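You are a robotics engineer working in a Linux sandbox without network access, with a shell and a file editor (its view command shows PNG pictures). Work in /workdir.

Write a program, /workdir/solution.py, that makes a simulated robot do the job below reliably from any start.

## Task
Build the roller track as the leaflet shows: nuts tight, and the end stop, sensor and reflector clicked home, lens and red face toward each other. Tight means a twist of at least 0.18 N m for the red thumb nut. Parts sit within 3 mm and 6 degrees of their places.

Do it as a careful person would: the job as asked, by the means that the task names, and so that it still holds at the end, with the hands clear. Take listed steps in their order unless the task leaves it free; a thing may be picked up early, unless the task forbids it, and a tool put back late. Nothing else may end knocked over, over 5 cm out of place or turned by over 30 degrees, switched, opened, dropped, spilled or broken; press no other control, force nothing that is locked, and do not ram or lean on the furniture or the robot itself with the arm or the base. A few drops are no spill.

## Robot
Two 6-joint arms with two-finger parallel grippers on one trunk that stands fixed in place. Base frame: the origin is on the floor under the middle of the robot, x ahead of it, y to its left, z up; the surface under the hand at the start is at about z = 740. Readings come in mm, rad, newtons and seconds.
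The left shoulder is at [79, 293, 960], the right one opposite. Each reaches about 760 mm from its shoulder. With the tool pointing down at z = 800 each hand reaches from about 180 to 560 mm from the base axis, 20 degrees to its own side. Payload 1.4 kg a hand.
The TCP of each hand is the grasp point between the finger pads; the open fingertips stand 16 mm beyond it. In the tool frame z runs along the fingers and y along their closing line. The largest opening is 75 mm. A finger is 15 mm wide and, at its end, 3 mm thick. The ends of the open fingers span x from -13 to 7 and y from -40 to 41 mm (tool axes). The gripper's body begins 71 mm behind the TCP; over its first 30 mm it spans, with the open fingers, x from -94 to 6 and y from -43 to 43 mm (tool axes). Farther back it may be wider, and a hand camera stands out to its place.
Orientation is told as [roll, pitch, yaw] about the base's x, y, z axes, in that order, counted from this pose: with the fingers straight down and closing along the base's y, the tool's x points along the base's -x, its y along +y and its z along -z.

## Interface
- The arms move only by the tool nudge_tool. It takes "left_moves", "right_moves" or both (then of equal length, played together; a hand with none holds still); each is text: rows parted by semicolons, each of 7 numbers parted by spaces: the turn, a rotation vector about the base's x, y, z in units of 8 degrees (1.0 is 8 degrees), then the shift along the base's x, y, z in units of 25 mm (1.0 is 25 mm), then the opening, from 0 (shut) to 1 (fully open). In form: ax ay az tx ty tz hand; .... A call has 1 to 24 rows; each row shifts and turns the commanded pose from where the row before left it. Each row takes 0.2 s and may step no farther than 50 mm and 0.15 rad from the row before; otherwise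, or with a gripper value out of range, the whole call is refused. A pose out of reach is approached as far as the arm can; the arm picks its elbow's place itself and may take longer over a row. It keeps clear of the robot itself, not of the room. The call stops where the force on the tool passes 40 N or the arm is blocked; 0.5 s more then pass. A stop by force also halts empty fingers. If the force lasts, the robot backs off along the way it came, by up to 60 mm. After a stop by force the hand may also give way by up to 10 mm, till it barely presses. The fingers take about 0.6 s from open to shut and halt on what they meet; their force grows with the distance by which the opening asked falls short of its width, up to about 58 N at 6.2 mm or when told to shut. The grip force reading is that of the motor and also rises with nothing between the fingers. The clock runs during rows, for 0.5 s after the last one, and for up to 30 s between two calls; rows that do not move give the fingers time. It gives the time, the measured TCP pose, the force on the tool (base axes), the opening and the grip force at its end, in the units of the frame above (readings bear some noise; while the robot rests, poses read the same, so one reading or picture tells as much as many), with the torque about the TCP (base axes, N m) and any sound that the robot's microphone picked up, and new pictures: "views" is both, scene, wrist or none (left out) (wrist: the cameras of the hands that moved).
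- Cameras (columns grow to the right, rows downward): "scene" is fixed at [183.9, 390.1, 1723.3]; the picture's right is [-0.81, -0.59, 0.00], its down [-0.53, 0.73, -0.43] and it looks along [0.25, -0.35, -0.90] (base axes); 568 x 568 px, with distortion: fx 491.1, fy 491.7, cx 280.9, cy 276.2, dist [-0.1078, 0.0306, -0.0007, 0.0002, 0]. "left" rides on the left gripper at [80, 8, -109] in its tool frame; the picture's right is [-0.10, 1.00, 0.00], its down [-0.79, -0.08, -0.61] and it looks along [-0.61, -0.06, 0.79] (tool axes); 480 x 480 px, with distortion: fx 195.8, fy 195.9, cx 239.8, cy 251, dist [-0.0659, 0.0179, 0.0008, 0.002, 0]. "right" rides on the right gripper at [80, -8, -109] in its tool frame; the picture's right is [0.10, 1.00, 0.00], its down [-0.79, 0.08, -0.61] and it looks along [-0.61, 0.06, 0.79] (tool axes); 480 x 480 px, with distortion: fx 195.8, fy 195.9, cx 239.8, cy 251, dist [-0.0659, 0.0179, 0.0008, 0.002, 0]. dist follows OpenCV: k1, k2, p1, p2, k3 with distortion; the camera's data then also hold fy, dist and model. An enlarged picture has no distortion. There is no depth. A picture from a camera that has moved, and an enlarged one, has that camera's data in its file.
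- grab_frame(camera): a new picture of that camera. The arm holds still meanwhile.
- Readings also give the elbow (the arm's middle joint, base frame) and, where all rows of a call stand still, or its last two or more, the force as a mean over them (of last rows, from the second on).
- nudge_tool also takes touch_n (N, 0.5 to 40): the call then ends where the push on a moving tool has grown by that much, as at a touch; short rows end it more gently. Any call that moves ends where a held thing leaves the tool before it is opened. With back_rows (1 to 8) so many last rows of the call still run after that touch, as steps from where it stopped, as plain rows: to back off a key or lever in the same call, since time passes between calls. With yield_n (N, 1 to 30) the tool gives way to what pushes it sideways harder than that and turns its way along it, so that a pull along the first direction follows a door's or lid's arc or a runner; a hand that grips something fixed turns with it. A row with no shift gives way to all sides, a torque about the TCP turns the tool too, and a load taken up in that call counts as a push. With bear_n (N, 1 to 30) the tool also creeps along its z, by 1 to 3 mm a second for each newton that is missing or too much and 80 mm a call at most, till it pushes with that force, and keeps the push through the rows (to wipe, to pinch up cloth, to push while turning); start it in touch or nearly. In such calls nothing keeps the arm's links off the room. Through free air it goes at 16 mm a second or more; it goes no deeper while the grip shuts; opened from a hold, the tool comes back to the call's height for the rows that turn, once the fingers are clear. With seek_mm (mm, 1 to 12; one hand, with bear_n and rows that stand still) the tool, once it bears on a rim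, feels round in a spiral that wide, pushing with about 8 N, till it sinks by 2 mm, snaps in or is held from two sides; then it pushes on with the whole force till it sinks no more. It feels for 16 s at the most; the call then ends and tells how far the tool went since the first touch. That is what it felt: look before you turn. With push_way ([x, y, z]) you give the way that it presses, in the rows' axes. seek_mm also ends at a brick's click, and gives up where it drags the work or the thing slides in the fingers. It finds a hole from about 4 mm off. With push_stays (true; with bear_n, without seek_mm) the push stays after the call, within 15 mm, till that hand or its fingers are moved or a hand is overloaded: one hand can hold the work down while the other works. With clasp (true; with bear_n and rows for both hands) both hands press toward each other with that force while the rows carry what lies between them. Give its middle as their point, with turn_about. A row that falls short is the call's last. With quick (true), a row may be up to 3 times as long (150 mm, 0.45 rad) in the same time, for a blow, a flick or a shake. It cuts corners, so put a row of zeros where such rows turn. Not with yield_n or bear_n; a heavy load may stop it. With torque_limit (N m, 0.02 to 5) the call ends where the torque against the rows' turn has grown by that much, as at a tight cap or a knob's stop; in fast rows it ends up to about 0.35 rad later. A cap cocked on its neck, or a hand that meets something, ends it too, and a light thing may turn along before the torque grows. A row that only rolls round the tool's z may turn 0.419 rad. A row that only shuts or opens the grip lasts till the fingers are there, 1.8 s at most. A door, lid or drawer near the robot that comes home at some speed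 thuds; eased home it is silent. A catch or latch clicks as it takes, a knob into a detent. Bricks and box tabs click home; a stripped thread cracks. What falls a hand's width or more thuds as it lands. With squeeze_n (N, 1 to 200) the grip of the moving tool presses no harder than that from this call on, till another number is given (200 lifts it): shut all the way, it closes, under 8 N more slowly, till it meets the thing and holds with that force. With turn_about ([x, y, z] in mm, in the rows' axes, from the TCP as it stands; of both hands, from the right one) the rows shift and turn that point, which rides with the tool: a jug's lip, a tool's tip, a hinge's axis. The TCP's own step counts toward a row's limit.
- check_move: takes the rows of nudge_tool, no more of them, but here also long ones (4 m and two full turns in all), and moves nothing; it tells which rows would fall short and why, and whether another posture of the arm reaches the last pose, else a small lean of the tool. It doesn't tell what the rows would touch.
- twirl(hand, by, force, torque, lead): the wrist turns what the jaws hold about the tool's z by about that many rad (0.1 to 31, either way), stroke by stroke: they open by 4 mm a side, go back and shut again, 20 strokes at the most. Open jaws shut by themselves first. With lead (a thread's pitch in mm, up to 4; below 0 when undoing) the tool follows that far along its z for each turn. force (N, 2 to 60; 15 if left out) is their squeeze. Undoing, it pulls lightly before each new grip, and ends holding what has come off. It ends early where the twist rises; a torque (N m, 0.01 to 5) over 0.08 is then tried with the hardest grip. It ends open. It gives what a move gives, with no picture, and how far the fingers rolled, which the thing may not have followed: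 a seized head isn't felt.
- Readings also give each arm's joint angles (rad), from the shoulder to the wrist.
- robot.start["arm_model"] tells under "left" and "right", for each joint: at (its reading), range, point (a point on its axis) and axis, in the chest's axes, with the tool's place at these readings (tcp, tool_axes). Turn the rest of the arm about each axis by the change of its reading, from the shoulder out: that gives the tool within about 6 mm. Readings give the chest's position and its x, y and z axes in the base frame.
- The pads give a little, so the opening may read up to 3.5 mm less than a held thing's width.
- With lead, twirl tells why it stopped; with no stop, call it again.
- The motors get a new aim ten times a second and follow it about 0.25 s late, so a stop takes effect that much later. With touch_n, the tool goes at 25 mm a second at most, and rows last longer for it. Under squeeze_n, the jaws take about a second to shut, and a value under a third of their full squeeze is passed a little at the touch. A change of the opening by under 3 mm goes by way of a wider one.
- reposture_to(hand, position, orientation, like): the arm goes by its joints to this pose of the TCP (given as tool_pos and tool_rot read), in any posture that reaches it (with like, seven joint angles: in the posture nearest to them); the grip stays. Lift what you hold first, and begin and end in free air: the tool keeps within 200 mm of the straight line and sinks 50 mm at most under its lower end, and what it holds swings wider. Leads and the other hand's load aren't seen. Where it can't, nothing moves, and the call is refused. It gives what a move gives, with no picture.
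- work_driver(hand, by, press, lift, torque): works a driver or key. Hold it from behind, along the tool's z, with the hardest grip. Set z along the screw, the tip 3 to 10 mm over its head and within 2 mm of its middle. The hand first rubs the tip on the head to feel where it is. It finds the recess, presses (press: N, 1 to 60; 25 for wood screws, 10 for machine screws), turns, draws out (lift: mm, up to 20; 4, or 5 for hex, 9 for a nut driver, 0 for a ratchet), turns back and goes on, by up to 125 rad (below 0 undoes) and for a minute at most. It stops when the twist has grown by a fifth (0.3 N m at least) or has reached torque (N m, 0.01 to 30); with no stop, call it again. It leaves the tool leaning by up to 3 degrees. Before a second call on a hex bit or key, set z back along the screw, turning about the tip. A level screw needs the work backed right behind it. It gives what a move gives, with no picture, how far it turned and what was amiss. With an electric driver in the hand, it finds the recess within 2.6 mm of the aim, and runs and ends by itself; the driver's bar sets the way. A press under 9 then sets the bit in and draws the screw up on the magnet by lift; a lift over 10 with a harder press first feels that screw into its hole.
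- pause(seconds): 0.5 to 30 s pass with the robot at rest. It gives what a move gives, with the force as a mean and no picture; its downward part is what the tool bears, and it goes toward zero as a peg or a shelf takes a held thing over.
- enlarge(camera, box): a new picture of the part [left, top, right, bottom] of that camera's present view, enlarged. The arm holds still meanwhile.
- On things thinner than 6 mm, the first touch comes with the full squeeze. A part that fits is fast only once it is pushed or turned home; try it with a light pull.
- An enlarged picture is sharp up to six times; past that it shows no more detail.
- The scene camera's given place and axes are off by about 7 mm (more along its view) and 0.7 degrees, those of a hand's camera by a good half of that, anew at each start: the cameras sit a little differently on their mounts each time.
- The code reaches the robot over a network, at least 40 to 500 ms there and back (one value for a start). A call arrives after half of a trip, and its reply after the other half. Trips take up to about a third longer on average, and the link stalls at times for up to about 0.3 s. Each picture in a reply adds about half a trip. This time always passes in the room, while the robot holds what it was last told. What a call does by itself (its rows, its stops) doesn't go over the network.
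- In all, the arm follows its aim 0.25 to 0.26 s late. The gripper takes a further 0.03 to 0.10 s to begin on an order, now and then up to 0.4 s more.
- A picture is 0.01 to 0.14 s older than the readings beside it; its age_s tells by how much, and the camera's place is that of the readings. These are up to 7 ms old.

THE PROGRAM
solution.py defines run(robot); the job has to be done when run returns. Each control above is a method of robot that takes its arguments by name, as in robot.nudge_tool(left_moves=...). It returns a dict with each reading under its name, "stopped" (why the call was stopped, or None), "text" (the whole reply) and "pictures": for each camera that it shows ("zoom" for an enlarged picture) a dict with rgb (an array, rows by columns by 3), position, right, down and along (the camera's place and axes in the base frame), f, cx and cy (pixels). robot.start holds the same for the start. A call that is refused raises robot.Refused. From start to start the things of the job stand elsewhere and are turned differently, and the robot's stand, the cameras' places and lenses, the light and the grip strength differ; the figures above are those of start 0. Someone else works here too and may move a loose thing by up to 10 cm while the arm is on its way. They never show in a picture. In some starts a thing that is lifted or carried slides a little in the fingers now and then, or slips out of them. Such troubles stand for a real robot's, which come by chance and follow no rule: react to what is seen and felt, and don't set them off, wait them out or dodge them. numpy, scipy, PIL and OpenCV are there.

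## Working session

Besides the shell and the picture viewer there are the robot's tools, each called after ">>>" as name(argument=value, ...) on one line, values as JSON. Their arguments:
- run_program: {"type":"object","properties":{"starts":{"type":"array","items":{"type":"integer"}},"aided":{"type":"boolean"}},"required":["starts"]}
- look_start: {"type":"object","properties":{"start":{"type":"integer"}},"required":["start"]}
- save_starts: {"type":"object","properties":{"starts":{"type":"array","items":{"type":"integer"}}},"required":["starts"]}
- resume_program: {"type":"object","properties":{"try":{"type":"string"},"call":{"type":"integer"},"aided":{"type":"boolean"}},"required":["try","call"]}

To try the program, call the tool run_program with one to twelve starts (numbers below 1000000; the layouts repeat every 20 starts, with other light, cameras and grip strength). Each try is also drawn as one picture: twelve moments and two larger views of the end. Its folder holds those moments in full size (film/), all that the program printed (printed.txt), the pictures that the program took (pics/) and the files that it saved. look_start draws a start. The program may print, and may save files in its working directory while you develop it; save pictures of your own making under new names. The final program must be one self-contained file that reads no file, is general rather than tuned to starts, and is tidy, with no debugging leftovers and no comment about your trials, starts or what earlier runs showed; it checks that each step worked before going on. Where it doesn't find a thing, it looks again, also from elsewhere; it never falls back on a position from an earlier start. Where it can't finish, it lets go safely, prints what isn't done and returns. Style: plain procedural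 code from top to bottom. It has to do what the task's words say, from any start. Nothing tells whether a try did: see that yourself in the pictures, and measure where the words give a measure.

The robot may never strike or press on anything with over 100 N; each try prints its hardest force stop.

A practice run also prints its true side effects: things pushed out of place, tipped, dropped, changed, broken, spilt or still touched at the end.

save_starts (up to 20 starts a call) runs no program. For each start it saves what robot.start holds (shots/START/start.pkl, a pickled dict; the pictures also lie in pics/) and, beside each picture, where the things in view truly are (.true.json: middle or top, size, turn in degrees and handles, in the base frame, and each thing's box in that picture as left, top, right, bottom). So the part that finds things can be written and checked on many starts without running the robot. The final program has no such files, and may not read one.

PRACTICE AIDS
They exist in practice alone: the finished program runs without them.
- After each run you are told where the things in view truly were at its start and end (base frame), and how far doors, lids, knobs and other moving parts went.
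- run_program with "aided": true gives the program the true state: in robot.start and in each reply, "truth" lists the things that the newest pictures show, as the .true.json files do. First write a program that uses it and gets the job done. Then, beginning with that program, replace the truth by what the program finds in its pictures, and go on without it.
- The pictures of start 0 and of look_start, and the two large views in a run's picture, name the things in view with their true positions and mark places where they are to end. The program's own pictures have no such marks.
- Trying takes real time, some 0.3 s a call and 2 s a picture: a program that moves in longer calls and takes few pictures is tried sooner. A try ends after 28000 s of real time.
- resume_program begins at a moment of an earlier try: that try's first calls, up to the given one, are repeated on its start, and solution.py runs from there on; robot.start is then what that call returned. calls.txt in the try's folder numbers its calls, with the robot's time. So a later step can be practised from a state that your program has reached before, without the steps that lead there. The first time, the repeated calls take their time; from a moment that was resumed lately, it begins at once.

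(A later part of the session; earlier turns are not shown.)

```bash
cd /workdir && cat src/d_vision.py src/e_belief.py
```

```text
# ---------------------------------------------------------------- pictures

SWELL = 0.3    # by so many pixels blur may make a thing look fatter or thinner


def ramp(x, low, high):
    return np.clip((x - low) / (high - low), 0, 1)


def log_colours(rgb):
    """Greenness, warmth and brightness of each pixel."""
    r, g, b = np.moveaxis(np.log(rgb.astype(np.float32) + 5), -1, 0)
    return g - (r + b) / 2, r - b, (r + g + b) / 3


def colour_cast(picture):
    """The camera's cast, told by the green table that fills much of the picture."""
    green, warm, light = log_colours(cv2.blur(picture['rgb'], (5, 5)))
    table = (green > 0.125) & (green < 0.45) & (np.abs(warm) < 0.5) & (light > 3.9)
    for _ in range(3):
        middle = np.median(green[table]), np.median(warm[table])
        table = (np.abs(green - middle[0]) < 0.06) & (np.abs(warm - middle[1]) < 0.1) & (light > 3.9)
    return middle[0] - 0.195, middle[1] + 0.09


def make_view(picture, cast):
    """A picture with its lens data and a soft map for each colour of the kit."""
    rgb = picture['rgb'].astype(np.float32)
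    green, warm, light = log_colours(cv2.GaussianBlur(rgb, (0, 0), 0.8))
    green, warm = green - cast[0], warm - cast[1]
    maps = np.zeros((HAND + 1,) + green.shape, np.float32)
    maps[GREEN] = ramp(green, 0.06, 0.15) * ramp(warm, -0.75, -0.4) * ramp(warm, 0.6, 0.3)
    table = (maps[GREEN] > 0.9) & (light > 3.8)
    light = light - (np.percentile(light[table], 70) if table.sum() > 3000 else 4.6)
    dull = ramp(np.abs(warm), 0.6, 0.35) * ramp(green, -0.25, -0.15)
    maps[BLACK] = ramp(light, -0.45, -0.9) * dull * ramp(green, 0.22, 0.12)
    maps[GREEN] *= 1 - maps[BLACK]
    maps[BLUE] = ramp(warm, -0.35, -0.9)
    strong = ramp(warm, 0.45, 1.0)
    hue = green / np.maximum(warm, 0.3)
    maps[YELLOW] = strong * ramp(hue, 0.14, 0.26)
    maps[RED] = ramp(warm, 0.3, 0.8) * ramp(hue, -0.08, -0.22)
    maps[ORANGE] = strong * ramp(hue, 0.26, 0.14) * ramp(hue, -0.22, -0.08) * ramp(warm, 0.7, 1.1)
    maps[WOOD] = ramp(warm, 0.12, 0.25) * ramp(warm, 1.0, 0.7) * ramp(np.abs(green - 0.03), 0.16, 0.08)
    maps[GREY] = ramp(np.abs(green), 0.15, 0.06) * ramp(np.abs(warm), 0.35, 0.2) * ramp(light, -0.9, -0.45)
    return {'rgb': rgb, 'maps': maps, 'light': light, 'f': np.array([picture['f'], picture.get('fy', picture['f'])]),
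            'centre': np.array([picture['cx'], picture['cy']]), 'dist': np.array(picture.get('dist', np.zeros(5)), float),
            'size': np.array(green.shape[::-1])}


def distort(xy, dist):
    k1, k2, p1, p2, k3 = dist
    x, y = xy[..., 0], xy[..., 1]
    r2 = x * x + y * y
    gain = 1 + r2 * (k1 + r2 * (k2 + r2 * k3))
    return np.stack([x * gain + 2 * p1 * x * y + p2 * (r2 + 2 * x * x), y * gain + p1 * (r2 + 2 * y * y) + 2 * p2 * x * y], -1)


def project(view, points):
    """Pixels of points that are given in the camera's frame."""
    xy = np.clip(points[..., :2] / np.maximum(points[..., 2:], 1e-3), -3, 3)
    return distort(xy, view['dist']) * view['f'] + view['centre']


def rays(view, pixels):
    seen = (np.asarray(pixels, float) - view['centre']) / view['f']
    xy = seen.copy()
    for _ in range(12 if view['dist'].any() else 0):
        xy = xy + 0.9 * (seen - distort(xy, view['dist']))
    return unit(np.concatenate([xy, np.ones(xy.shape[:-1] + (1,))], -1))


def inside(view, pixels, margin=3):
    return np.all((pixels > margin) & (pixels < view['size'] - 1 - margin), axis=-1)


def lookup(image, pixels):
    pixels = pixels.astype(np.float32)
    return cv2.remap(image, pixels[..., 0], pixels[..., 1], cv2.INTER_LINEAR, borderMode=cv2.BORDER_REPLICATE)


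def cast_rays(directions, bodies):
    """What rays from the camera hit first: distance, colour, surface normal and body number.

    bodies are pairs of a model and its pose in the camera's frame."""
    count = len(directions)
    depth, colour = np.full(count, 1e6), np.full(count, NOTHING)
    normal, owner = np.zeros((count, 3)), np.full(count, -1)
    for number, (model, T) in enumerate(bodies):
        origin, local = inverse(T)[:3, 3], directions @ T[:3, :3]
        for solid in model['solids']:
            to_centre = solid['centre'] - origin
            along = local @ to_centre
            near = np.nonzero((to_centre @ to_centre - along ** 2 < solid['reach'] ** 2) & (along > -solid['reach']))[0]
            if not len(near):
                continue
            d = local[near]
            if 'planes' in solid:
                n, offset = solid['planes'][:, :3], solid['planes'][:, 3]
                slope = d @ n.T
                t = -(n @ origin + offset) / np.where(np.abs(slope) < 1e-9, 1e-9, slope)
                entries = np.where(slope < 0, t, -1e9)
                face = entries.argmax(1)
                enter, leave = entries.max(1), np.where(slope >= 0, t, 1e9).min(1)
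                faces, shades = n[face], solid['colours'][face]
            else:
                axis = solid['axis']
                slope, height = d @ axis, to_centre @ axis
                slope = np.where(np.abs(slope) < 1e-9, 1e-9, slope)
                flat, centre = d - slope[:, None] * axis, to_centre - height * axis
                a, b = np.maximum((flat ** 2).sum(1), 1e-12), flat @ centre
                root = b * b - a * (centre @ centre - solid['radius'] ** 2)
                width = np.sqrt(np.maximum(root, 0)) / a
                cap, wall = height / slope - solid['half'] / np.abs(slope), b / a - width
                enter = np.maximum(cap, wall)
                leave = np.where(root > 0, np.minimum(height / slope + solid['half'] / np.abs(slope), b / a + width), -1)
                faces = np.where((cap > wall)[:, None], -np.sign(slope)[:, None] * axis, unit(flat * wall[:, None] - centre))
                shades = np.full(len(d), solid['colour'])
            hit = (enter < leave) & (enter > 0) & (enter < depth[near])
            rows = near[hit]
            depth[rows], colour[rows], owner[rows] = enter[hit], shades[hit], number
            normal[rows] = faces[hit] @ T[:3, :3].T
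    return depth, colour, normal, owner


def edge_samples(view, model, T, others, spacing):
    """Points on those edges of the model that the camera sees, with the colour on either side and the side that is outside."""
    points, tangents = [model['points']], [model['tangents']]
    eye = inverse(T)[:3, 3]
    for a, b, radius in model['tubes']:
        axis, length = unit(b - a), np.linalg.norm(b - a)
        out = eye - a - ((eye - a) @ axis) * axis
        lean = radius / max(np.linalg.norm(out), radius)
        along = np.arange(0.7, length - 0.5)[:, None]
        for sign in (1, -1):
            points.append(a + along * axis + radius * (lean * unit(out) + sign * np.sqrt(1 - lean ** 2) * np.cross(axis, unit(out))))
            tangents.append(np.tile(axis, (len(along), 1)))
    points, tangents = np.vstack(points), np.vstack(tangents)
    seen = apply(T, points)
    pixels = project(view, seen)
    step = project(view, apply(T, points + 0.1 * tangents)) - pixels
    length = np.where((seen[:, 2] > 10) & inside(view, pixels, 5), 10 * np.linalg.norm(step, axis=1), 0)
    keep = np.nonzero(np.diff(np.floor(np.cumsum(np.minimum(length, spacing)) / spacing), prepend=0) > 0)[0]
    points, tangents, seen, pixels = points[keep], tangents[keep], seen[keep], pixels[keep]
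    across = unit(step[keep])[:, ::-1] * [-1, 1]
    probes = pixels + np.array([-2.5, -0.3, 0.3, 2.5])[:, None, None] * across
    depth, colour, normal, owner = cast_rays(rays(view, probes).reshape(-1, 3), [(model, T)] + others)
    depth, colour, owner = (a.reshape(4, -1) for a in (depth, colour, owner))
    normal = normal.reshape(4, -1, 3)
    distance = np.linalg.norm(seen, axis=1)
    slack = 1.5 + 4 * distance / view['f'][0]
    clear = (depth[1:3].min(0) > distance - slack) & (depth[1:3].max(0) > distance - 0.5 * slack) & (owner[1:3] == 0).any(0)
    clear &= (colour[0] == colour[1]) & (colour[2] == colour[3]) & (colour != HAND).all(0)
    flat = ((normal[0] * normal[1]).sum(1) > 0.5) & ((normal[2] * normal[3]).sum(1) > 0.5)
    crease = flat & (((normal[1] * normal[2]).sum(1) < 0.8) | (np.abs(depth[1] - depth[2]) > 2 * slack))
    good = clear & ((colour[1] != colour[2]) | (crease & (colour[1] != GREEN) & (colour[1] != BLACK)))
    colour = np.where(np.isin(colour[1:3], (MARK, NOTHING)).any(0), MARK, colour[1:3])
    outside = (owner[1] == 0).astype(float) - (owner[2] == 0)
    return points[good], tangents[good], colour[0][good], colour[1][good], outside[good]


def colour_steps(view, places, before, after):
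    """How much each place has of the colour before an edge rather than the colour after it."""
    value = np.zeros(places.shape[:2], np.float32)
    for colours, sign in ((before, 1), (after, -1)):
        for colour in np.unique(colours):
            rows = colours == colour
            value[rows] += sign * lookup(view['maps'][colour], places[rows])
    return value


def find_edges(view, pixels, across, before, after, reach):
    """For each sample the offset (pixels) to the matching edge of the picture, and a weight."""
    span = int(reach) + 5
    offsets = np.arange(-span, span + 0.1, 0.5)
    places = pixels[:, None] + offsets[None, :, None] * across[:, None]
    sideways = 1.2 * across[:, None, ::-1] * [1, -1]
    profile = sum(lookup(view['rgb'], places + k * sideways) for k in (-1, 0, 1)) / 3
    value = colour_steps(view, places, before, after)
    step = sum(np.roll(value, k, 1) - np.roll(value, -k, 1) for k in (2, 4, 6)) / 3
    contrast = np.linalg.norm(np.roll(profile, -3, 1) - np.roll(profile, 3, 1), axis=2)
    same = before == after
    step = np.minimum(step, 1.2) * ramp(contrast, 3, 15) + 0.15 * ramp(contrast, 0, 150) * (step > 0.3)
    step[same] = 0.6 * contrast[same] / (contrast[same] + 12) if reach <= 3 else 0
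    step = np.where(np.abs(offsets) <= reach, step * (1 - 0.35 * (offsets / reach) ** 2), 0)
    best, rows = step.argmax(1), np.arange(len(pixels))
    strength = step[rows, best]
    for _ in range(2):
        window = np.clip(best[:, None] + np.arange(-5, 6), 0, len(offsets) - 1)
        local = profile[rows[:, None], window] ** 2.6    # blur is even in linear light
        slope = (np.diff(local, axis=1) * unit(local[:, -1] - local[:, 0])[:, None]).sum(2)
        slope = np.maximum(slope - 0.3 * slope.max(1, keepdims=True), 0) + 1e-6
        found = offsets[best] + (slope * np.arange(-2.25, 2.3, 0.5)).sum(1) / slope.sum(1)
        best = np.clip(np.round((found + span) * 2).astype(int), 0, len(offsets) - 1)
    return found, ramp(strength, 0.2, 0.6) * np.where(same, 0.5, 1) * inside(view, pixels + found[:, None] * across)


def edge_rows(view, T, points, tangents):
    """Pixels and normals of edge samples, and how a nudge of the body moves each along its normal."""
    seen = apply(T, points)
    pixels = project(view, seen)
    slopes = np.stack([project(view, seen + 0.01 * axis) - pixels for axis in np.eye(3)], -1) / 0.01
    across = unit(np.einsum('nij,nj->ni', slopes, tangents @ T[:3, :3].T))[:, ::-1] * [-1, 1]
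    linear = np.einsum('ni,nij->nj', across, slopes)
    return pixels, across, np.hstack([linear, np.cross(seen - T[:3, 3], linear)])


def best_slide(view, pixels, across, before, after, reach):
    """The shift in the picture that best lays the model's outline on the colours."""
    rows = np.nonzero(before != after)[0]
    rows = rows[::max(1, len(rows) // 150)]
    stride = max(1.5, reach / 16)
    grid = np.mgrid[-16:17, -16:17].reshape(2, -1).T * stride
    grid = grid[np.linalg.norm(grid, axis=1) <= reach]
    score = 0
    for sign in (-1, 1):
        places = (pixels[rows] + sign * (1.5 + stride) * across[rows])[:, None] + grid
        score = score - sign * (colour_steps(view, places, before[rows], after[rows]) * inside(view, places, 0)).mean(0)
    return grid[np.argmax(score * (1 - 0.3 * (grid ** 2).sum(1) / reach ** 2))]


def fit_model(view, model, guess, spread, others):
    """Fits a model's pose in the camera's frame, from a guess with the covariance spread.

    Gives the pose, the information that the picture alone holds about it, the middle and the number of the
    samples on the outline, the share of them that was found, and that share for the worst way of moving."""
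    T, prior = guess, np.linalg.inv(spread)
    spacing = np.clip(len(model['points']) * view['f'][0] / np.linalg.norm(T[:3, 3]) / 150, 2.5, 4)
    failed = {'pose': guess, 'information': np.zeros((6, 6)), 'middle': guess[:3, 3], 'count': 0, 'share': 0.0, 'support': 0.0}
    points, tangents, before, after, outside = edge_samples(view, model, T, others, spacing)
    if (before != after).sum() < 8:
        return failed
    pixels, across, J = edge_rows(view, T, points, tangents)
    doubt = 2.5 * np.sqrt(np.mean(np.einsum('ni,ij,nj->n', J, spread, J)))
    if doubt > 5:
        slide = best_slide(view, pixels, across, before, after, min(1.3 * doubt, 130))
        weight = 20 / len(J) / max(1.5, doubt / 12) ** 2
        T = nudged(T, np.linalg.solve(weight * J.T @ J + prior, weight * J.T @ (across @ slide)))
    for reach in [r for r in (24, 16, 11, 8) if r < 0.6 * doubt] + [6, 4, 3, 2.5, 2]:
        if reach not in (4, 2.5):
            points, tangents, before, after, outside = edge_samples(view, model, T, others, spacing)
        if (before != after).sum() < 8:
            return failed
        pixels, across, J = edge_rows(view, T, points, tangents)
        found, weight = find_edges(view, pixels, across, before, after, reach)
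        noise = max(0.35, reach / 6)
        base = weight * min(spacing / 8, 60 / max(weight.sum(), 1)) / noise ** 2
        miss = found
        for width in (3, 2, 1.5, 1, 1):
            w = base / (1 + (miss / (1.5 * noise * width)) ** 2) ** 2
            swell = w * outside / (w @ outside ** 2 + 1 / SWELL ** 2)
            weighed = J * w[:, None] - np.outer(swell, (w * outside) @ J)
            H = weighed.T @ J
            d = np.linalg.solve(H + prior, weighed.T @ found + prior @ gap(guess, T))
            miss = found - J @ d - outside * (swell @ (found - J @ d))
        T = nudged(T, d)
    outline = before != after
    matched = (weight > 0.3) & (np.abs(miss) < 1.2)
    told = outline | (before == MARK)
    floor = 3 * np.diag(np.repeat((J ** 2).mean(0).reshape(2, 3).sum(1), 3))
    support = eigh(J[told & matched].T @ J[told & matched] + floor, J[told].T @ J[told] + floor, eigvals_only=True)[0]
    return {'pose': T, 'information': H, 'middle': apply(T, points).mean(0), 'count': int(outline.sum()),
            'share': matched[outline].mean(), 'support': support}


# ---------------------------------------------------------------- what the robot believes

# frames: for each name its parent, its pose there, its model and its six places in the covariance.
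# A hand's pose follows from the joint readings, their backlash, steady offsets and a passing wobble.
frames, arms, session = {}, {}, {}
BACKLASH = np.array([35, 10, 8, 8, 10, 12]) * 1e-4
WOBBLE = 0.0028
VIEWS_KEPT = 16
LYING = (4, 4, 0.1, 0.001, 0.001, 0.04)
SLIDING = np.array([0.7, 0.03, 1, 0.0005, 0.02, 0.0005])
SEATED = (0.5, 0.5, 0.15, 0.001, 0.001, 0.003)
RANGE_ERROR = 0.015


def camera_mount(hand):
    return shift(80, 8 * SIDE[hand], -109) @ rot_z(5.71 * SIDE[hand]) @ rot_y(-37.7) @ rot_z(90)


def new_slot(sigmas):
    size = len(session['cov'])
    session['cov'] = np.pad(session['cov'], (0, 6))
    session['cov'][size:, size:] = np.diag(np.square(sigmas))
    return slice(size, size + 6)


def put(name, parent, pose, sigmas, model=None):
    """Enters a thing, or enters it anew, with errors of its own."""
    if name not in frames:
        frames[name] = {'slot': new_slot(sigmas), 'model': None}
    frames[name].update(parent=parent, pose=pose, model=model or frames[name]['model'])
    slot = frames[name]['slot']
    session['cov'][slot] = session['cov'][:, slot] = 0
    doubt(name, sigmas)


def doubt(name, sigmas):
    slot = arms[name]['wobble slot'] if name in HANDS else frames[name]['slot']
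    session['cov'][slot, slot] += np.diag(np.square(np.broadcast_to(sigmas, 6)))


def true_joints(hand):
    arm = arms[hand]
    return arm['read'] - arm['play'] * arm['backlash'] + arm['offsets'] + arm['wobble']


def where(name):
    if name is None:
        return np.eye(4)
    return forward(name, true_joints(name)) if name in HANDS else where(frames[name]['parent']) @ frames[name]['pose']


def relative(name, base):
    return inverse(where(base)) @ where(name)


def carried(slopes, start, end):
    """How a nudge of the pose start moves the pose end that rides on it."""
    return np.vstack([slopes[:3] + np.cross(slopes[3:].T, end[:3, 3] - start[:3, 3]).T, slopes[3:]])


def in_axes(T):
    return np.kron(np.eye(2), T[:3, :3])


def slopes_of(name):
    """How each error in the covariance nudges a frame."""
    slopes = np.zeros((6, len(session['cov'])))
    if name in HANDS:
        arm, J = arms[name], jacobian(name, true_joints(name))[1]
        slopes[:, arm['offsets slot']], slopes[:, arm['wobble slot']], slopes[:, arm['backlash slot']] = J, J, -J * arm['play']
    elif name is not None:
        parent = frames[name]['parent']
        slopes = carried(slopes_of(parent), where(parent), where(name))
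        slopes[:, frames[name]['slot']] += in_axes(where(parent))
    return slopes


def relative_slopes(name, base):
    return in_axes(where(base)).T @ (slopes_of(name) - carried(slopes_of(base), where(base), where(name)))


def sigmas_of(name, base='table'):
    slopes = relative_slopes(name, base)
    return np.sqrt(np.abs(np.diag(slopes @ session['cov'] @ slopes.T)))


def tie(name, parent, source=None):
    """Lets a frame ride on a parent, from where it (or source) is now and with the errors of that."""
    slopes, slot = relative_slopes(source or name, parent), frames[name]['slot']
    cross = slopes @ session['cov']
    own = cross @ slopes.T
    frames[name].update(pose=relative(source or name, parent), parent=parent)
    session['cov'][slot], session['cov'][:, slot] = cross, cross.T
    session['cov'][slot, slot] = own


def confine(name, pose, free):
    """Sets a frame to this pose, but for those of its six freedoms that are marked free."""
    slot = frames[name]['slot']
    frames[name]['pose'] = nudged(pose, gap(frames[name]['pose'], pose) * free)
    session['cov'][slot] *= np.array(free)[:, None]
    session['cov'][:, slot] *= free


def absorb(slopes, information, pull):
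    """The Kalman step for a measurement in information form."""
    cross = session['cov'] @ slopes.T
    gain = cross @ np.linalg.inv(np.eye(6) + information @ slopes @ cross)
    change = gain @ pull
    cov = session['cov'] - gain @ information @ cross.T
    session['cov'] = (cov + cov.T) / 2
    for frame in frames.values():
        frame['pose'] = nudged(frame['pose'], change[frame['slot']])
    for arm in arms.values():
        for error in ('offsets', 'wobble', 'backlash'):
            arm[error] = arm[error] + change[arm[error + ' slot']]


def read_joints(reply, hand):
    T = shift(*reply[hand + '_tool_pos'])
    T[:3, :3] = Rotation.from_euler('xyz', reply[hand + '_tool_rot']).as_matrix()
    return joints_for(hand, T @ TOOL_DOWN)


def take_readings(reply):
    for sound in re.findall(r'snap|click|pop', str(reply.get('heard', ''))):
        session['clicked'] = sound != 'pop'
    for hand, arm in arms.items():
        step = read_joints(reply, hand) - arm['read']
        arm['read'] = arm['read'] + step
        arm['play'] = np.clip(arm['play'] + step / np.maximum(arm['backlash'], 0.001), -1, 1)
        arm['width'] = reply[hand + '_gripper_width']
        arm['force'] = np.array(reply[hand + '_wrist_force'])
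        arm['twist'] = reply[hand + '_wrist_torque'][2]
        keep, slot = np.exp(-np.abs(step).sum() / 0.8), arm['wobble slot']
        arm['wobble'] = keep * arm['wobble']
        session['cov'][slot] *= keep
        session['cov'][:, slot] *= keep
        doubt(hand, np.hypot(WOBBLE * np.sqrt(1 - keep ** 2), np.clip(np.abs(step), 0.0003, 0.001)))
    return reply


def begin(robot):
    frames.clear()
    session.update(robot=robot, cov=np.zeros((0, 0)), casts={}, lenses={}, views=0, fitted={}, faced=set(), clicked=False, turned={})
    put('table', None, shift(0, 0, TABLE - 1), (0, 0, 3, 0, 0, 0), table_model([(200, -900), (200, 900), (1200, -900), (1200, 900)]))
    for hand in HANDS:
        q = read_joints(robot.start, hand)
        arms[hand] = {'read': q, 'aim': q, 'opening': 75.0, 'holds': None, 'astray': False, 'loaded': False, 'weight': 0.0,
                      'way': np.zeros(6), 'sag': np.zeros(6), 'stick': STICTION, 'push': np.zeros(6),
                      'play': np.zeros(6), 'offsets': np.zeros(6), 'wobble': np.zeros(6),
                      'backlash': BACKLASH, 'backlash slot': new_slot(0.6 * BACKLASH),
                      'offsets slot': new_slot([0.015, 0.015, 0.015, 0.045, 0.045, 0.045]), 'wobble slot': new_slot([WOBBLE] * 6)}
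        put(hand + ' camera', hand, camera_mount(hand), (3.5, 3.5, 3.5, 0.005, 0.005, 0.005))
    take_readings(robot.start)


# ---------------------------------------------------------------- looking

def things(kind=''):
    return [name for name, frame in frames.items() if frame['model'] and name != 'table' and name.startswith(kind)]


def arm_bodies(hand, q, with_links=True):
    """Models and poses of the parts of an arm that can hide things."""
    T, points = chain(hand, q)[:2]
    links = new_model()
    for a, b in (*zip(points[1:4], points[2:5]), apply(T, [(90, 0, -100), (-44, 0, -150)])) if with_links else ():
        add_tube(links, a, b, 45, HAND, rings=(), sides=False)
    return [(hand_model(arms[hand]['width']), T), (links, np.eye(4))]


def view_from(hand, picture):
    """A view of a picture that a hand's camera has just taken; the place of the camera becomes a frame of its own."""
    view = make_view(picture, session['casts'][hand])
    session['views'] += 1
    frame = f"view {session['views'] % VIEWS_KEPT}"
    put(frame, None, np.eye(4), np.zeros(6))
    tie(frame, None, hand + ' camera')
    to_camera = inverse(where(frame))
    view.update(hand=hand, frame=frame,
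                bodies=[(model, to_camera @ T) for side in HANDS for model, T in arm_bodies(side, true_joints(side), side != hand)])
    return view


def snap(hand):
    picture = session['robot'].grab_frame(camera=hand)['pictures'][hand]
    if hand not in session['casts']:
        session['casts'][hand] = colour_cast(picture)
    view = view_from(hand, picture)
    session['lenses'][hand] = {'frame': hand + ' camera', **{key: view[key] for key in ('f', 'centre', 'dist', 'size')}}
    return view


def pixels_of(view, name, points):
    """Where a view shows points of a frame; those behind the camera are left out."""
    seen = apply(relative(name, view['frame']), points)
    return project(view, seen[seen[:, 2] > 0.3 * np.linalg.norm(seen, axis=1)])


def zoom(hand, name, margin=12):
    """An enlarged view of a thing, or None if it is out of the camera's sight."""
    lens = session['lenses'][hand]
    pixels = pixels_of(lens, name, frames[name]['model']['points'])
    pixels = pixels[inside(lens, pixels)]
    if not len(pixels):
        return None
    half = np.clip(np.ptp(pixels, axis=0).max() / 2 + margin, 40, 200)
    middle = np.clip((pixels.min(0) + pixels.max(0)) / 2, half, lens['size'] - half)
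    box = [int(round(v)) for v in (*(middle - half), *(middle + half))]
    return view_from(hand, session['robot'].enlarge(camera=hand, box=box)['pictures']['zoom'])


def surroundings(view, name):
    to_camera = inverse(where(view['frame']))
    return [(frames[thing]['model'], to_camera @ where(thing)) for thing in things() + ['table'] if thing != name] + view['bodies']


def try_fit(view, name, model=None, others=None, slack=0.0):
    """Fits a thing in a view, without believing the result yet; slack (mm) widens the search."""
    guess, slopes = relative(name, view['frame']), relative_slopes(name, view['frame'])
    pixel = np.linalg.norm(guess[:3, 3]) / view['f'][0]
    search = 2 * slopes @ session['cov'] @ slopes.T + np.diag(np.repeat([0.5 * pixel, 0.002], 3) ** 2)
    if slack:
        loose = slopes[:, frames[name]['slot']] * slack * play_of(name)
        search += loose @ loose.T
    fit = fit_model(view, model or frames[name]['model'], guess, search, surroundings(view, name) if others is None else others)
    move = gap(fit['pose'], guess)
    errors = np.diag(np.repeat([0.05 + 0.1 * pixel, 0.0007], 3) ** 2)
    errors[:3, :3] += RANGE_ERROR ** 2 * np.outer(fit['middle'], fit['middle'])
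    soften = np.linalg.inv(np.eye(6) + fit['information'] @ errors)
    return {**fit, 'information': soften @ fit['information'], 'pull': soften @ (fit['information'] + np.linalg.inv(search)) @ move,
            'surprise': move @ np.linalg.solve(search, move), 'merit': fit['share'] + fit['support'], 'slack': slack}


def play_of(name):
    """The ways in which a thing may have shifted, for each mm."""
    parent = frames[name]['parent']
    return SLIDING if parent in HANDS else np.array([1, 1, 0, 0, 0, 0.004]) if parent == 'table' else np.repeat([1, 0.004], 3)


def measure(view, name, blame=None, slacks=(4, 10)):
    """Fits a thing in a view and takes the result over.  None: not in sight; False: not where expected.

    A surprise is laid on the thing, or on the frame blame."""
    fixed = name in session['fitted']
    if fixed:
        put(name, 'plate', session['fitted'][name], SEATED)
    fit = try_fit(view, name)
    for slack in () if frames[name]['parent'] == 'plate' else slacks:
        if fit['count'] >= 10 and fit['merit'] < 1.45:
            wider = try_fit(view, name, slack=slack)
            fit = wider if wider['merit'] > fit['merit'] + 0.2 and wider['count'] > 0.6 * fit['count'] else fit
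    note('fit', view, name, fit)
    if fit['count'] < 10:
        return None
    if fit['share'] < 0.6 or fit['support'] < 0.3 or (fixed and fit['surprise'] > 20):
        return False
    if fit['surprise'] > 20 or fit['slack']:
        doubt(blame or name, (fit['slack'] + np.sqrt(fit['surprise'] / 10)) * play_of(name))
    absorb(relative_slopes(name, view['frame']), fit['information'], fit['pull'])
    return True


def likeness(view, model, T, colour):
    """How well the head of a post at the pose T in the camera's frame tells where this colour shows and where not: 1 at best."""
    outline = project(view, apply(T, model['points'][model['points'][:, 2] > NECK]))
    low, high = np.maximum(outline.min(0), 0), np.minimum(outline.max(0), view['size'] - 1)
    pixels = np.stack(np.meshgrid(*np.linspace(low, high, 60).T), -1).reshape(-1, 2)
    directions = rays(view, pixels)
    depth, shown, _, owner = cast_rays(directions, [(model, T)] + view['bodies'])
    head = (owner == 0) & (shown != MARK) & (apply(inverse(T), directions * depth[:, None])[:, 2] > NECK)
    wrong = np.abs(lookup(view['maps'][colour], pixels[None])[0] - (shown == colour))
    return 1 - sum(wrong[group].sum() / (group.sum() + 40) for group in (head & (shown == colour), head & (shown != colour)))


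def measure_fingers(view):
    """Ties the camera to the fingers that it sees."""
    hand = view['hand']
    fit = try_fit(view, hand, finger_model(arms[hand]['width']), [])
    if fit['share'] > 0.7:
        absorb(relative_slopes(hand, view['frame']), fit['information'], fit['pull'])
```

```bash
cd /workdir && cat src/f_motion.py src/g_survey.py
```

```text
# ---------------------------------------------------------------- moving

STICTION = np.array([5, 14, 10, 7, 8, 8]) * 1e-3
STIFFNESS = np.array([80, 80, 80, 10, 10, 10]) * 1e3
SCATTER = np.array([25, 40, 40, 30, 25, 30]) * 1e-4
JOINT_STEP = np.array([0.09, 0.08, 0.09, 0.12, 0.12, 0.4])
TRAVEL_HEIGHT = 125.0


class Trouble(Exception):
    """A step did not work out."""


def tool_pose(position, heading=0.0, pitch=0.0, roll=0.0):
    """Fingers down, then leaning forward by pitch, with forward turned to heading."""
    return shift(*position) @ rot_z(heading) @ rot_y(-pitch) @ rot_z(roll) @ TOOL_DOWN


def strain(hand, T):
    """How awkward a tool pose (or each of a stack) is for an arm: about 0 to 3, infinite where out of reach."""
    q = joints_for(hand, T) - arms[hand]['offsets']
    base, elbow, yaw = q[..., 0], q[..., 2], q[..., 4]
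    spare = np.minimum(q - JOINT_LOW, JOINT_HIGH - q)[..., [1, 3, 4, 5]].min(-1)
    off_trunk = T[..., 0, 3] - 190 * T[..., 0, 2] - 235 + 0.6 * np.maximum(T[..., 2, 3] - 790, 0)
    cost = 2 * ramp(elbow, 1.1, 0.45) ** 2 + ramp(elbow, 2.2, 2.8) + ramp(spare, 0.3, 0.06) + 0.3 * np.abs(yaw - np.pi / 2)
    cost = cost + ramp(base, 0.7, 1.25) + ramp(off_trunk, 35, 0)
    return np.where((elbow < 0.45) | (elbow > 2.8) | (spare < 0.06) | (np.abs(base) > 1.25) | (off_trunk < 0), np.inf, cost)


def toward_shoulder(hand, T):
    return unit(np.array([60, 300 * SIDE[hand], T[2, 3]]) - T[:3, 3])


def raised(hand, T, height):
    """The tool pose T lifted, and drawn in or leant as far as the arm's reach demands."""
    back = toward_shoulder(hand, T)
    for step in range(30):
        for lean in (0, 0.01 * step):
            pose = nudged(T, np.r_[height * UP + 5 * step * back, lean * np.cross(UP, back)])
            if strain(hand, pose) < 2.6 + 0.05 * step:
                return pose
    raise Trouble('there is no way up from here')


def line(hand, start, goal):
    """Joint angles along a straight line of the tool."""
    d = gap(goal, start)
    count = int(np.linalg.norm(d[:3]) / 8 + np.linalg.norm(d[3:]) / 0.05) + 1
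    return [joints_for(hand, nudged(start, d * k / count)) for k in range(1, count + 1)]


def paced(hand, path, speed, rate):
    """The path from the present joints on, cut into rows that the arm can follow; speed and rate are in mm and rad a row."""
    corners = np.array([true_joints(hand), *path])
    fine = np.vstack([np.linspace(a, b, int(np.abs(b - a).max() / 0.03) + 1, endpoint=False)
                      for a, b in zip(corners, corners[1:])] + [corners[-1]])
    poses = [forward(hand, q) for q in fine]
    steps = np.array([gap(b, a) for a, b in zip(poses, poses[1:])])
    slow = np.where(fine[1:, 2] < 0.9, 0.6, 1)
    cost = np.max([np.linalg.norm(steps[:, :3], axis=1) / speed, np.linalg.norm(steps[:, 3:], axis=1) / rate,
                   np.abs(np.diff(fine, axis=0) / JOINT_STEP).max(1) / slow], axis=0)
    clock = np.r_[0, np.cumsum(cost + 1e-9)]
    count = int(clock[-1]) + 1 + (clock[-1] > 0.5) + (clock[-1] > 3)
    shares = np.minimum(np.minimum(np.arange(1, count + 1) * 0.5, np.arange(count, 0, -1) * 0.4), 1)
    times = np.cumsum(shares) / shares.sum() * clock[-1]
    return np.stack([np.interp(times, clock, fine[:, j]) for j in range(6)], 1)


def weight_lead(hand, q):
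    return arms[hand]['weight'] * jacobian(hand, q)[1][2] / STIFFNESS


def aims_for(hand, rows, push):
    """The commands that take the true joints through these rows, against stiction and backlash, and build up a push."""
    arm, aims = arms[hand], []
    moved_to, aim = true_joints(hand), arm['aim'] - arm['push']
    for k, q in enumerate(rows, 1):
        moving = np.abs(q - moved_to) > 0.0006
        arm['way'] = np.where(moving, np.sign(q - moved_to), 0 if arm['loaded'] else arm['way'])
        fresh = q - arm['offsets'] - arm['wobble'] + arm['sag'] + weight_lead(hand, q)
        fresh += np.where(moving, arm['way'] * (arm['stick'] + arm['backlash']), arm['play'] * arm['backlash'])
        aim = np.where(moving | arm['loaded'], fresh, aim)
        moved_to, arm['loaded'] = np.where(moving, q, moved_to), False
        aims.append(aim + arm['push'] + (push - arm['push']) * k / len(rows))
    arm['push'] = push
    return aims


def rows_for(hand, aims, opening=None, quick=False):
    arm, rows = arms[hand], []
    opening = arm['opening'] if opening is None else opening
    for aim in aims:
        aim = np.clip(aim, JOINT_LOW + [0, 0, 0.12, 0, 0, 0], JOINT_HIGH)
        d = gap(forward(hand, aim), forward(hand, arm['aim']))
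        parts = int(max(np.linalg.norm(d[:3]) / 49, np.linalg.norm(d[3:]) / (0.44 if quick else 0.148))) + 1
        rows += [np.r_[np.degrees(d[3:]) / 8 / parts, d[:3] / 25 / parts, opening / 75]] * parts
        arm['aim'] = aim
    return rows


def lose_aim(hand):
    """The robot has shifted its command by itself, to about where the tool is."""
    arms[hand].update(aim=arms[hand]['read'], push=np.zeros(6), astray=True)


def restate_aim(hand):
    """Gives the command outright, which rows cannot do."""
    q = arms[hand]['aim']
    T = forward(hand, q) @ TOOL_DOWN
    try:
        reply = take_readings(session['robot'].reposture_to(hand=hand, position=T[:3, 3].tolist(), like=np.insert(q, 2, 0).tolist(),
                                                            orientation=Rotation.from_matrix(T[:3, :3]).as_euler('xyz').tolist()))
    except session['robot'].Refused:
        return
    arms[hand]['astray'] = False
    if reply['stopped']:
        lose_aim(hand)


def take_back(hand, rows):
    """These rows were not played after all."""
    T = forward(hand, arms[hand]['aim'])
    for row in rows[::-1]:
        T = nudged(T, -np.r_[25 * row[3:6], np.radians(8 * row[:3])])
    arms[hand].update(aim=joints_for(hand, T), astray=True, loaded=True)


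def play(rows, **options):
    """Sends rows for one hand or both."""
    count = max(len(r) for r in rows.values())
    rows = {hand: r + [np.r_[np.zeros(6), r[-1][6]]] * (count - len(r)) for hand, r in rows.items()}
    for first in range(0, count, 24):
        texts = {hand + '_moves': ';'.join(' '.join(f'{v:.5f}' for v in row) for row in r[first:first + 24])
                 for hand, r in rows.items()}
        try:
            reply = take_readings(session['robot'].nudge_tool(**texts, **options))
        except session['robot'].Refused as refusal:
            for hand in rows:
                take_back(hand, rows[hand][first:])
            raise Trouble(f'a move was refused: {refusal}') from None
        short = re.search(r'out of reach.*?row (\d+)', reply['text'])
        for hand in rows:
            arms[hand]['opening'] = 75 * rows[hand][0][6]
            if reply['stopped']:
                lose_aim(hand)
            elif short:
                take_back(hand, rows[hand][first + int(short[1]) - 1:])
        if short or reply['stopped']:
            raise Trouble('the arm did not get there: ' + (reply['stopped'] or short[0]))


def learn_lag(hand, before, goal):
    """Learns from an arrival in free air how far each joint stays behind its command."""
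    arm = arms[hand]
    if arm['astray'] or np.linalg.norm(gap(where(hand), forward(hand, goal)).reshape(2, 3), axis=1) @ (1, 100) > 9:
        arm.update(aim=arm['aim'] - arm['sag'], sag=np.zeros(6))
        restate_aim(hand)
        return
    short = np.clip(goal - true_joints(hand), -0.015, 0.015) * (np.abs(goal - before) > 0.0006)
    arm['sag'] = np.clip(arm['sag'] + (0.25 + 0.4 * ramp(np.abs(goal - before).sum(), 0.1, 1)) * short, -0.02, 0.02)
    arm['stick'] = np.clip(arm['stick'] + 0.15 * short * arm['way'], 0.3 * STICTION, 2.5 * STICTION)


def follow(paths, speed=36, opening=None, pushes=None, rate=0.11):
    """Takes hands along joint paths.  Where they touch something, pushes gives what each joint is to lead by."""
    rows, before, quick = {}, {}, rate > 0.14
    for hand, path in paths.items():
        before[hand] = true_joints(hand)
        aims = aims_for(hand, paced(hand, path, speed, rate), pushes[hand] if pushes else np.zeros(6))
        rows[hand] = rows_for(hand, aims + aims[-1:], opening, quick)
        arms[hand]['loaded'] = bool(pushes)
    play(rows, **({'quick': True} if quick else {}))
    for hand, path in paths.items():
        note('arrive', hand, before[hand], path[-1], pushes)
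        if not pushes:
            learn_lag(hand, before[hand], path[-1])


def push_for(hand, force, point=None):
    """What the joints have to lead by for the tool to push with this force at a point."""
    T, J = jacobian(hand, true_joints(hand))
    lever = np.zeros(3) if point is None else point - T[:3, 3]
    return J.T @ np.r_[force, np.cross(lever, force)] / STIFFNESS


def slide(hand, goal, speed=12, force=None, point=None):
    follow({hand: line(hand, where(hand), goal)}, speed, pushes=None if force is None else {hand: push_for(hand, force, point)})


def settle(hand, goal, points, tolerance, upright=0.4, tries=4):
    """Brings points that ride on the tool to where the tool pose goal has them.  Tells whether they are there.

    A joint that breaks loose overshoots a little, so as few joints are moved as will do."""
    weights = np.r_[1, 1, upright, 25, 25, 25]
    for attempt in range(tries + 1):
        q = true_joints(hand)
        T, J = jacobian(hand, q)
        misses = np.array([weights * gap(goal @ shift(*point), T @ shift(*point)) for point in points])
        close = np.linalg.norm(misses, axis=1).max() < tolerance
        if close or attempt == tries:
            return close
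        slopes, best = np.vstack([weights[:, None] * carried(J, T, T @ shift(*point)) for point in points]), np.inf
        for chosen in list(product((0, 1), repeat=6))[1:]:
            A = slopes * chosen
            step = np.linalg.solve(A.T @ A + 100 * np.eye(6), A.T @ misses.ravel())
            expected = np.sum((misses.ravel() - A @ step) ** 2) + np.sum((A * SCATTER) ** 2)
            if expected < best and np.abs(step) @ chosen > 0.0007:
                best, aim = expected, q + step
        follow({hand: [aim]}, 12)


def relax(hands):
    follow({hand: [true_joints(hand)] for hand in hands}, pushes={hand: np.zeros(6) for hand in hands})


def set_fingers(openings, **options):
    play({hand: rows_for(hand, [arms[hand]['aim']] * 2, opening) for hand, opening in openings.items()}, **options)


def out_of(T, length):
    """The tool pose T drawn upward in the plane of the pads."""
    return shift(*length * unit(UP - T[2, 1] * T[:3, 1])) @ T


def at_travel_height(hand, T):
    points = [(0, 0, 18), (95, 0, -94), (95, 0, -124)]
    if arms[hand]['holds']:
        points = np.vstack([points, apply(relative(arms[hand]['holds'], hand), frames[arms[hand]['holds']]['model']['points'])])
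    return raised(hand, T, max(0, TABLE + TRAVEL_HEIGHT - apply(T, points)[:, 2].min()))


def route(hand, goal):
    """A path to a tool pose: straight if that is close by, else up, across and down."""
    now = where(hand)
    d = gap(goal, now)
    if np.linalg.norm(d[:2]) < 25 and np.abs(joints_for(hand, goal) - true_joints(hand))[4:].max() < 0.25:
        return line(hand, now, goal)
    top = at_travel_height(hand, goal)
    return line(hand, now, at_travel_height(hand, now)) + [joints_for(hand, top)] + line(hand, top, goal)


def rest_pose(hand):
    return tool_pose((300, 450 * SIDE[hand], 960), 20 * SIDE[hand], 10)


def stand_aside(hand):
    if np.linalg.norm(gap(rest_pose(hand), where(hand))[:3]) > 40:
        follow({hand: route(hand, rest_pose(hand))})


def other(hand):
    return HANDS[hand == 'left']


def skeleton(hand, q):
    """Points along an arm and through its hand."""
    T, joints = chain(hand, q)[:2]
    corners = np.vstack([joints[2:5], apply(T, [(-44, 0, -90), (0, 0, 0), (80, 0, -109)])])
    return np.vstack([np.linspace(a, b, 7) for a, b in zip(corners, corners[1:])])


def travel(hand, goal, opening=None):
    stand_aside(other(hand))
    follow({hand: route(hand, goal)}, opening=opening)


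# ---------------------------------------------------------------- finding things

MAP_X, MAP_Y, MAP_CELL = np.arange(240, 1000, 2.5), np.arange(-760, 760, 2.5), 2.5
SURVEY = ((372, 270, 1075, 0, 20, 0), (400, 190, 980, -40, 5, -25), (450, 170, 920, -5, 30, -50), (350, 180, 930, -25, 30, 25),
          (480, 290, 960, -25, 0, -70), (460, 380, 980, -10, 25, 30), (380, 440, 990, 5, 15, -15))


# For each kind: the colours and the height of its top, that top's size, and the turns to try.
KINDS = {'plate': ((GREY,), 12, (339, 215), (0, 180)),
         'holder': ((WOOD,), 6, (190, 70), (0, 180)),
         'cradle': ((WOOD, ORANGE, GREY), 20, (256, 124), (0,)),
         'rail': ((BLUE,), 22, (280, 18), (0,)),
         'strip': ((YELLOW,), 8, (280, 17), (0,)),
         'nut': ((RED,), 10, (24, 24), (0,)),
         'steel': ((GREY,), 9, (104, 16), (0,)),
         'orange': ((ORANGE,), 9, (104, 18), (0,)),
         'stop': ((BLACK,), 50, (50, 10), (0,)),
         'reflector': ((BLACK, RED), 66, (23, 12), (0, 180)),
         'sensor': ((YELLOW,), 66, (22, 22), (0, 30, 60))}
ROLLERS = ('steel', 'orange')
MODELS = {'plate': plate_model(), 'holder': holder_model(), 'cradle': cradle_model(), 'rail': rail_model(),
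          'strip': strip_model(), 'nut': nut_model(), 'sensor': sensor_model(), 'stop': stop_model(),
          'reflector': reflector_model(), 'steel': roller_model(GREY), 'orange': roller_model(ORANGE)}
LOOSE = ('rail 1', 'rail 2', 'strip 1', 'strip 2', 'sensor', 'nut 1', 'nut 2', 'nut 3', 'nut 4')


def kind_of(name):
    return name.split()[0]


def riders(name):
    return [thing for thing in things() if frames[thing]['parent'] == name]


def unhidden(view):
    """A mask of the pixels that no arm hides."""
    if 'unhidden' not in view:
        grid = np.stack(np.meshgrid(*(np.arange(2, size, 5) for size in view['size'])), -1)
        hidden = cast_rays(rays(view, grid).reshape(-1, 3), view['bodies'])[3].reshape(grid.shape[:2]) >= 0
        view['unhidden'] = cv2.resize(1 - cv2.dilate(hidden.astype(np.uint8), np.ones((3, 3))), tuple(view['size'].tolist()))
    return view['unhidden']


def unexplained(view, colours):
    """A mask of the pixels that show neither an arm nor a known thing of these colours."""
    mask = unhidden(view).copy()
    for thing in things():
        pixels = pixels_of(view, thing, frames[thing]['model']['points'][::3])
        sought = frames[thing]['parent'] in ('cradle', 'holder') and not frames[frames[thing]['parent']]['model']
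        if len(pixels) and frames[thing]['model']['colours'] & set(colours) and not sought:
            outline = cv2.convexHull(np.round(pixels).astype(np.int32))
            cv2.fillConvexPoly(mask, outline, 0)
            cv2.polylines(mask, [outline], True, 0, 5)
    return mask.astype(np.float32)


def top_view(views, colours, height):
    """A map of how much the views agree to see these colours at a height above the table."""
    cells = np.stack([*np.meshgrid(MAP_X[::4], MAP_Y[::4], indexing='ij'), np.zeros((len(MAP_X) // 4, len(MAP_Y) // 4))], -1)
    cells += (1.5 * MAP_CELL, 1.5 * MAP_CELL, where('table')[2, 3] + height)
    total, weights = 0, 0
    for view in views:
        camera = where(view['frame'])
        seen = apply(inverse(camera), cells)
        pixels = project(view, seen)
        usable = inside(view, pixels, 2) & (seen[..., 2] > 0.4 * np.linalg.norm(seen, axis=2))
        sharpness = ((camera[2, 3] - cells[..., 2]) / (seen ** 2).sum(2) * 300) ** 2
        weight = cv2.erode(usable.astype(np.uint8), np.ones((3, 3))) * np.minimum(sharpness, 0.6)
        weight, pixels = (cv2.resize(a.astype(np.float32), None, fx=4, fy=4) for a in (weight, pixels))
        weight = weight * lookup(unexplained(view, colours), pixels)
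        total = total + weight * lookup(view['maps'][list(colours)].max(0), pixels)
        weights = weights + weight
    return total / (weights + 0.02)


def map_cells(T, length, width):
    """The cells of the map within a rectangle round the pose T."""
    x, y = MAP_X[:, None] - T[0, 3], MAP_Y[None] - T[1, 3]
    return (np.abs(x * T[0, 0] + y * T[1, 0]) < length / 2) & (np.abs(x * T[0, 1] + y * T[1, 1]) < width / 2)


def best_rectangle(image, length, width, rim):
    """The score and pose of the rectangle that is fullest inside and emptiest round its rim."""
    best = 0.0, np.eye(4)
    half = int(np.hypot(length / 2 + rim, width / 2 + rim) / MAP_CELL) + 1
    x, y = MAP_CELL * np.mgrid[-half:half + 1, -half:half + 1]
    for yaw in np.arange(0, 180, 3 if length > 5 * width else 6 if length > width else 180):
        c, s = rot_z(yaw)[:2, 0]
        outside = np.maximum(np.abs(x * c + y * s) - length / 2, np.abs(y * c - x * s) - width / 2)
        core, ring = ramp(outside, 1.5, -1.5), (outside > 2) & (outside < rim)
        score = cv2.filter2D(image, -1, (core / core.sum() - ring / ring.sum()).astype(np.float32), borderType=cv2.BORDER_CONSTANT)
        i, j = np.unravel_index(score.argmax(), score.shape)
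        if score[i, j] > best[0]:
            best = score[i, j], shift(MAP_X[i], MAP_Y[j]) @ rot_z(yaw)
    return best


def best_views(views, name, count):
    """Those views that show a thing largest."""
    points, sizes = frames[name]['model']['points'][::5], []
    for view in views:
        pixels = pixels_of(view, name, points)
        pixels = pixels[inside(view, pixels)]
        shown = lookup(unhidden(view), pixels[None]).sum() / len(points) if len(pixels) else 0
        eye = where(view['frame'])[:3, 3] - where(name)[:3, 3]
        sizes.append(shown * eye[2] / (eye @ eye))
    return [views[k] for k in np.argsort(sizes)[::-1][:count] if sizes[k] > max(sizes) / count]


def agreement(views, names):
    """How much of the things' outlines their best views confirm."""
    fits = [try_fit(view, name) for name in names for view in best_views(views, name, 3)]
    return sum(fit['share'] * fit['count'] for fit in fits) / (5 + sum(fit['count'] for fit in fits))


def lay(name, pose):
    """Enters a thing as lying on the table, roughly at this pose."""
    put(name, 'table', pose, LYING, MODELS[kind_of(name)])
    if name == 'plate':
        doubt(name, (15, 15, 0, 0, 0, 0.06))
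    if name == 'sensor':
        doubt(name, (0, 0, 3, 0, 0, 0.2))
    if name == 'holder' and 'stop' not in frames:
        put('stop', name, shift(65, 0, 6) @ rot_z(90), (0.5, 0.5, 0.3, 0.02, 0.02, 0.02), MODELS['stop'])
        put('reflector', name, shift(-70, 0, 6) @ rot_z(-90), (0.5, 0.5, 0.3, 0.02, 0.02, 0.04), MODELS['reflector'])


def find(name, views, near=None):
    """Looks for a thing on the table, anywhere or near a place, and measures it in the views."""
    colours, height, (length, width), turns = KINDS[kind_of(name)]
    if name in frames:
        frames[name]['model'] = None
    image = top_view(views, colours, height)
    if near is not None:
        image *= map_cells(near, length + 260, length + 260)
    note('map', name, image)
    for _ in range(3):
        score, pose = best_rectangle(image, length, width, 8 + width / 6)
        if score < 0.15:
            break
        pose, scores = shift(0, 0, height * (kind_of(name) in ROLLERS)) @ pose, []
        for turn in turns:
            lay(name, pose @ rot_z(turn))
            scores.append(agreement(views, [name] + riders(name)))
        note('candidate', name, score, pose, scores)
        if max(scores) > 0.5:
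            lay(name, pose @ rot_z(turns[np.argmax(scores)]))
            for thing in [name] + riders(name):
                for view in best_views(views, thing, 14 if thing == 'plate' else 6):
                    measure(view, thing, view['frame'])
            return True
        frames[name]['model'] = None
        image *= ~map_cells(pose, length, width + 10)
    return False


def find_rollers(views):
    """Tells the rollers in the cradle by their colour."""
    orange = top_view(views, (ORANGE,), 22)
    poses = [shift(x, 0, 20.3) @ rot_z(90) for x in CRADLE_NOTCHES]
    order = np.argsort([-orange[map_cells(where('cradle') @ pose, 80, 10)].mean() for pose in poses])
    names = ['orange 1', 'orange 2'] + [f'steel {k}' for k in range(1, 6)]
    for name, notch in zip(names, order):
        put(name, 'cradle', poses[notch], (0.6, 2, 0.2, 0.003, 0.001, 0.01), MODELS[kind_of(name)])
    for name in names:
        for view in best_views(views, name, 2):
            measure(view, name, view['frame'])


def find_table(views):
    green = cv2.morphologyEx((top_view(views, (GREEN,), 0) > 0.6).astype(np.uint8), cv2.MORPH_OPEN, np.ones((7, 7)))
    outline = max(cv2.findContours(green, cv2.RETR_EXTERNAL, cv2.CHAIN_APPROX_SIMPLE)[0], key=cv2.contourArea)
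    frames['table']['model'] = table_model(cv2.boxPoints(cv2.minAreaRect(outline))[:, ::-1] * MAP_CELL + (MAP_X[0], MAP_Y[0]))


def survey(hands=HANDS, aside=0):
    """Views of the whole table."""
    views = []
    for x, y, z, heading, pitch, roll in SURVEY:
        follow({hand: route(hand, tool_pose((x - aside, (y + aside) * SIDE[hand], z), heading * SIDE[hand], pitch + aside / 3,
                                            roll * SIDE[hand])) for hand in hands})
        views += [snap(hand) for hand in hands]
    return views


def find_everything():
    for aside in (0, 30):
        views = survey(HANDS, aside)
        for view in views[:4]:
            measure_fingers(view)
        if 'plate' in things() or find('plate', views):
            find_table(views)
            for name in ('holder', 'cradle') + LOOSE:
                if name not in things() and find(name, views) and name == 'cradle':
                    find_rollers(views)
        missing = [name for name in ('plate', 'holder', 'cradle') + LOOSE if name not in things()]
        if not missing:
            return
    raise Trouble('not found: ' + ', '.join(missing))
```

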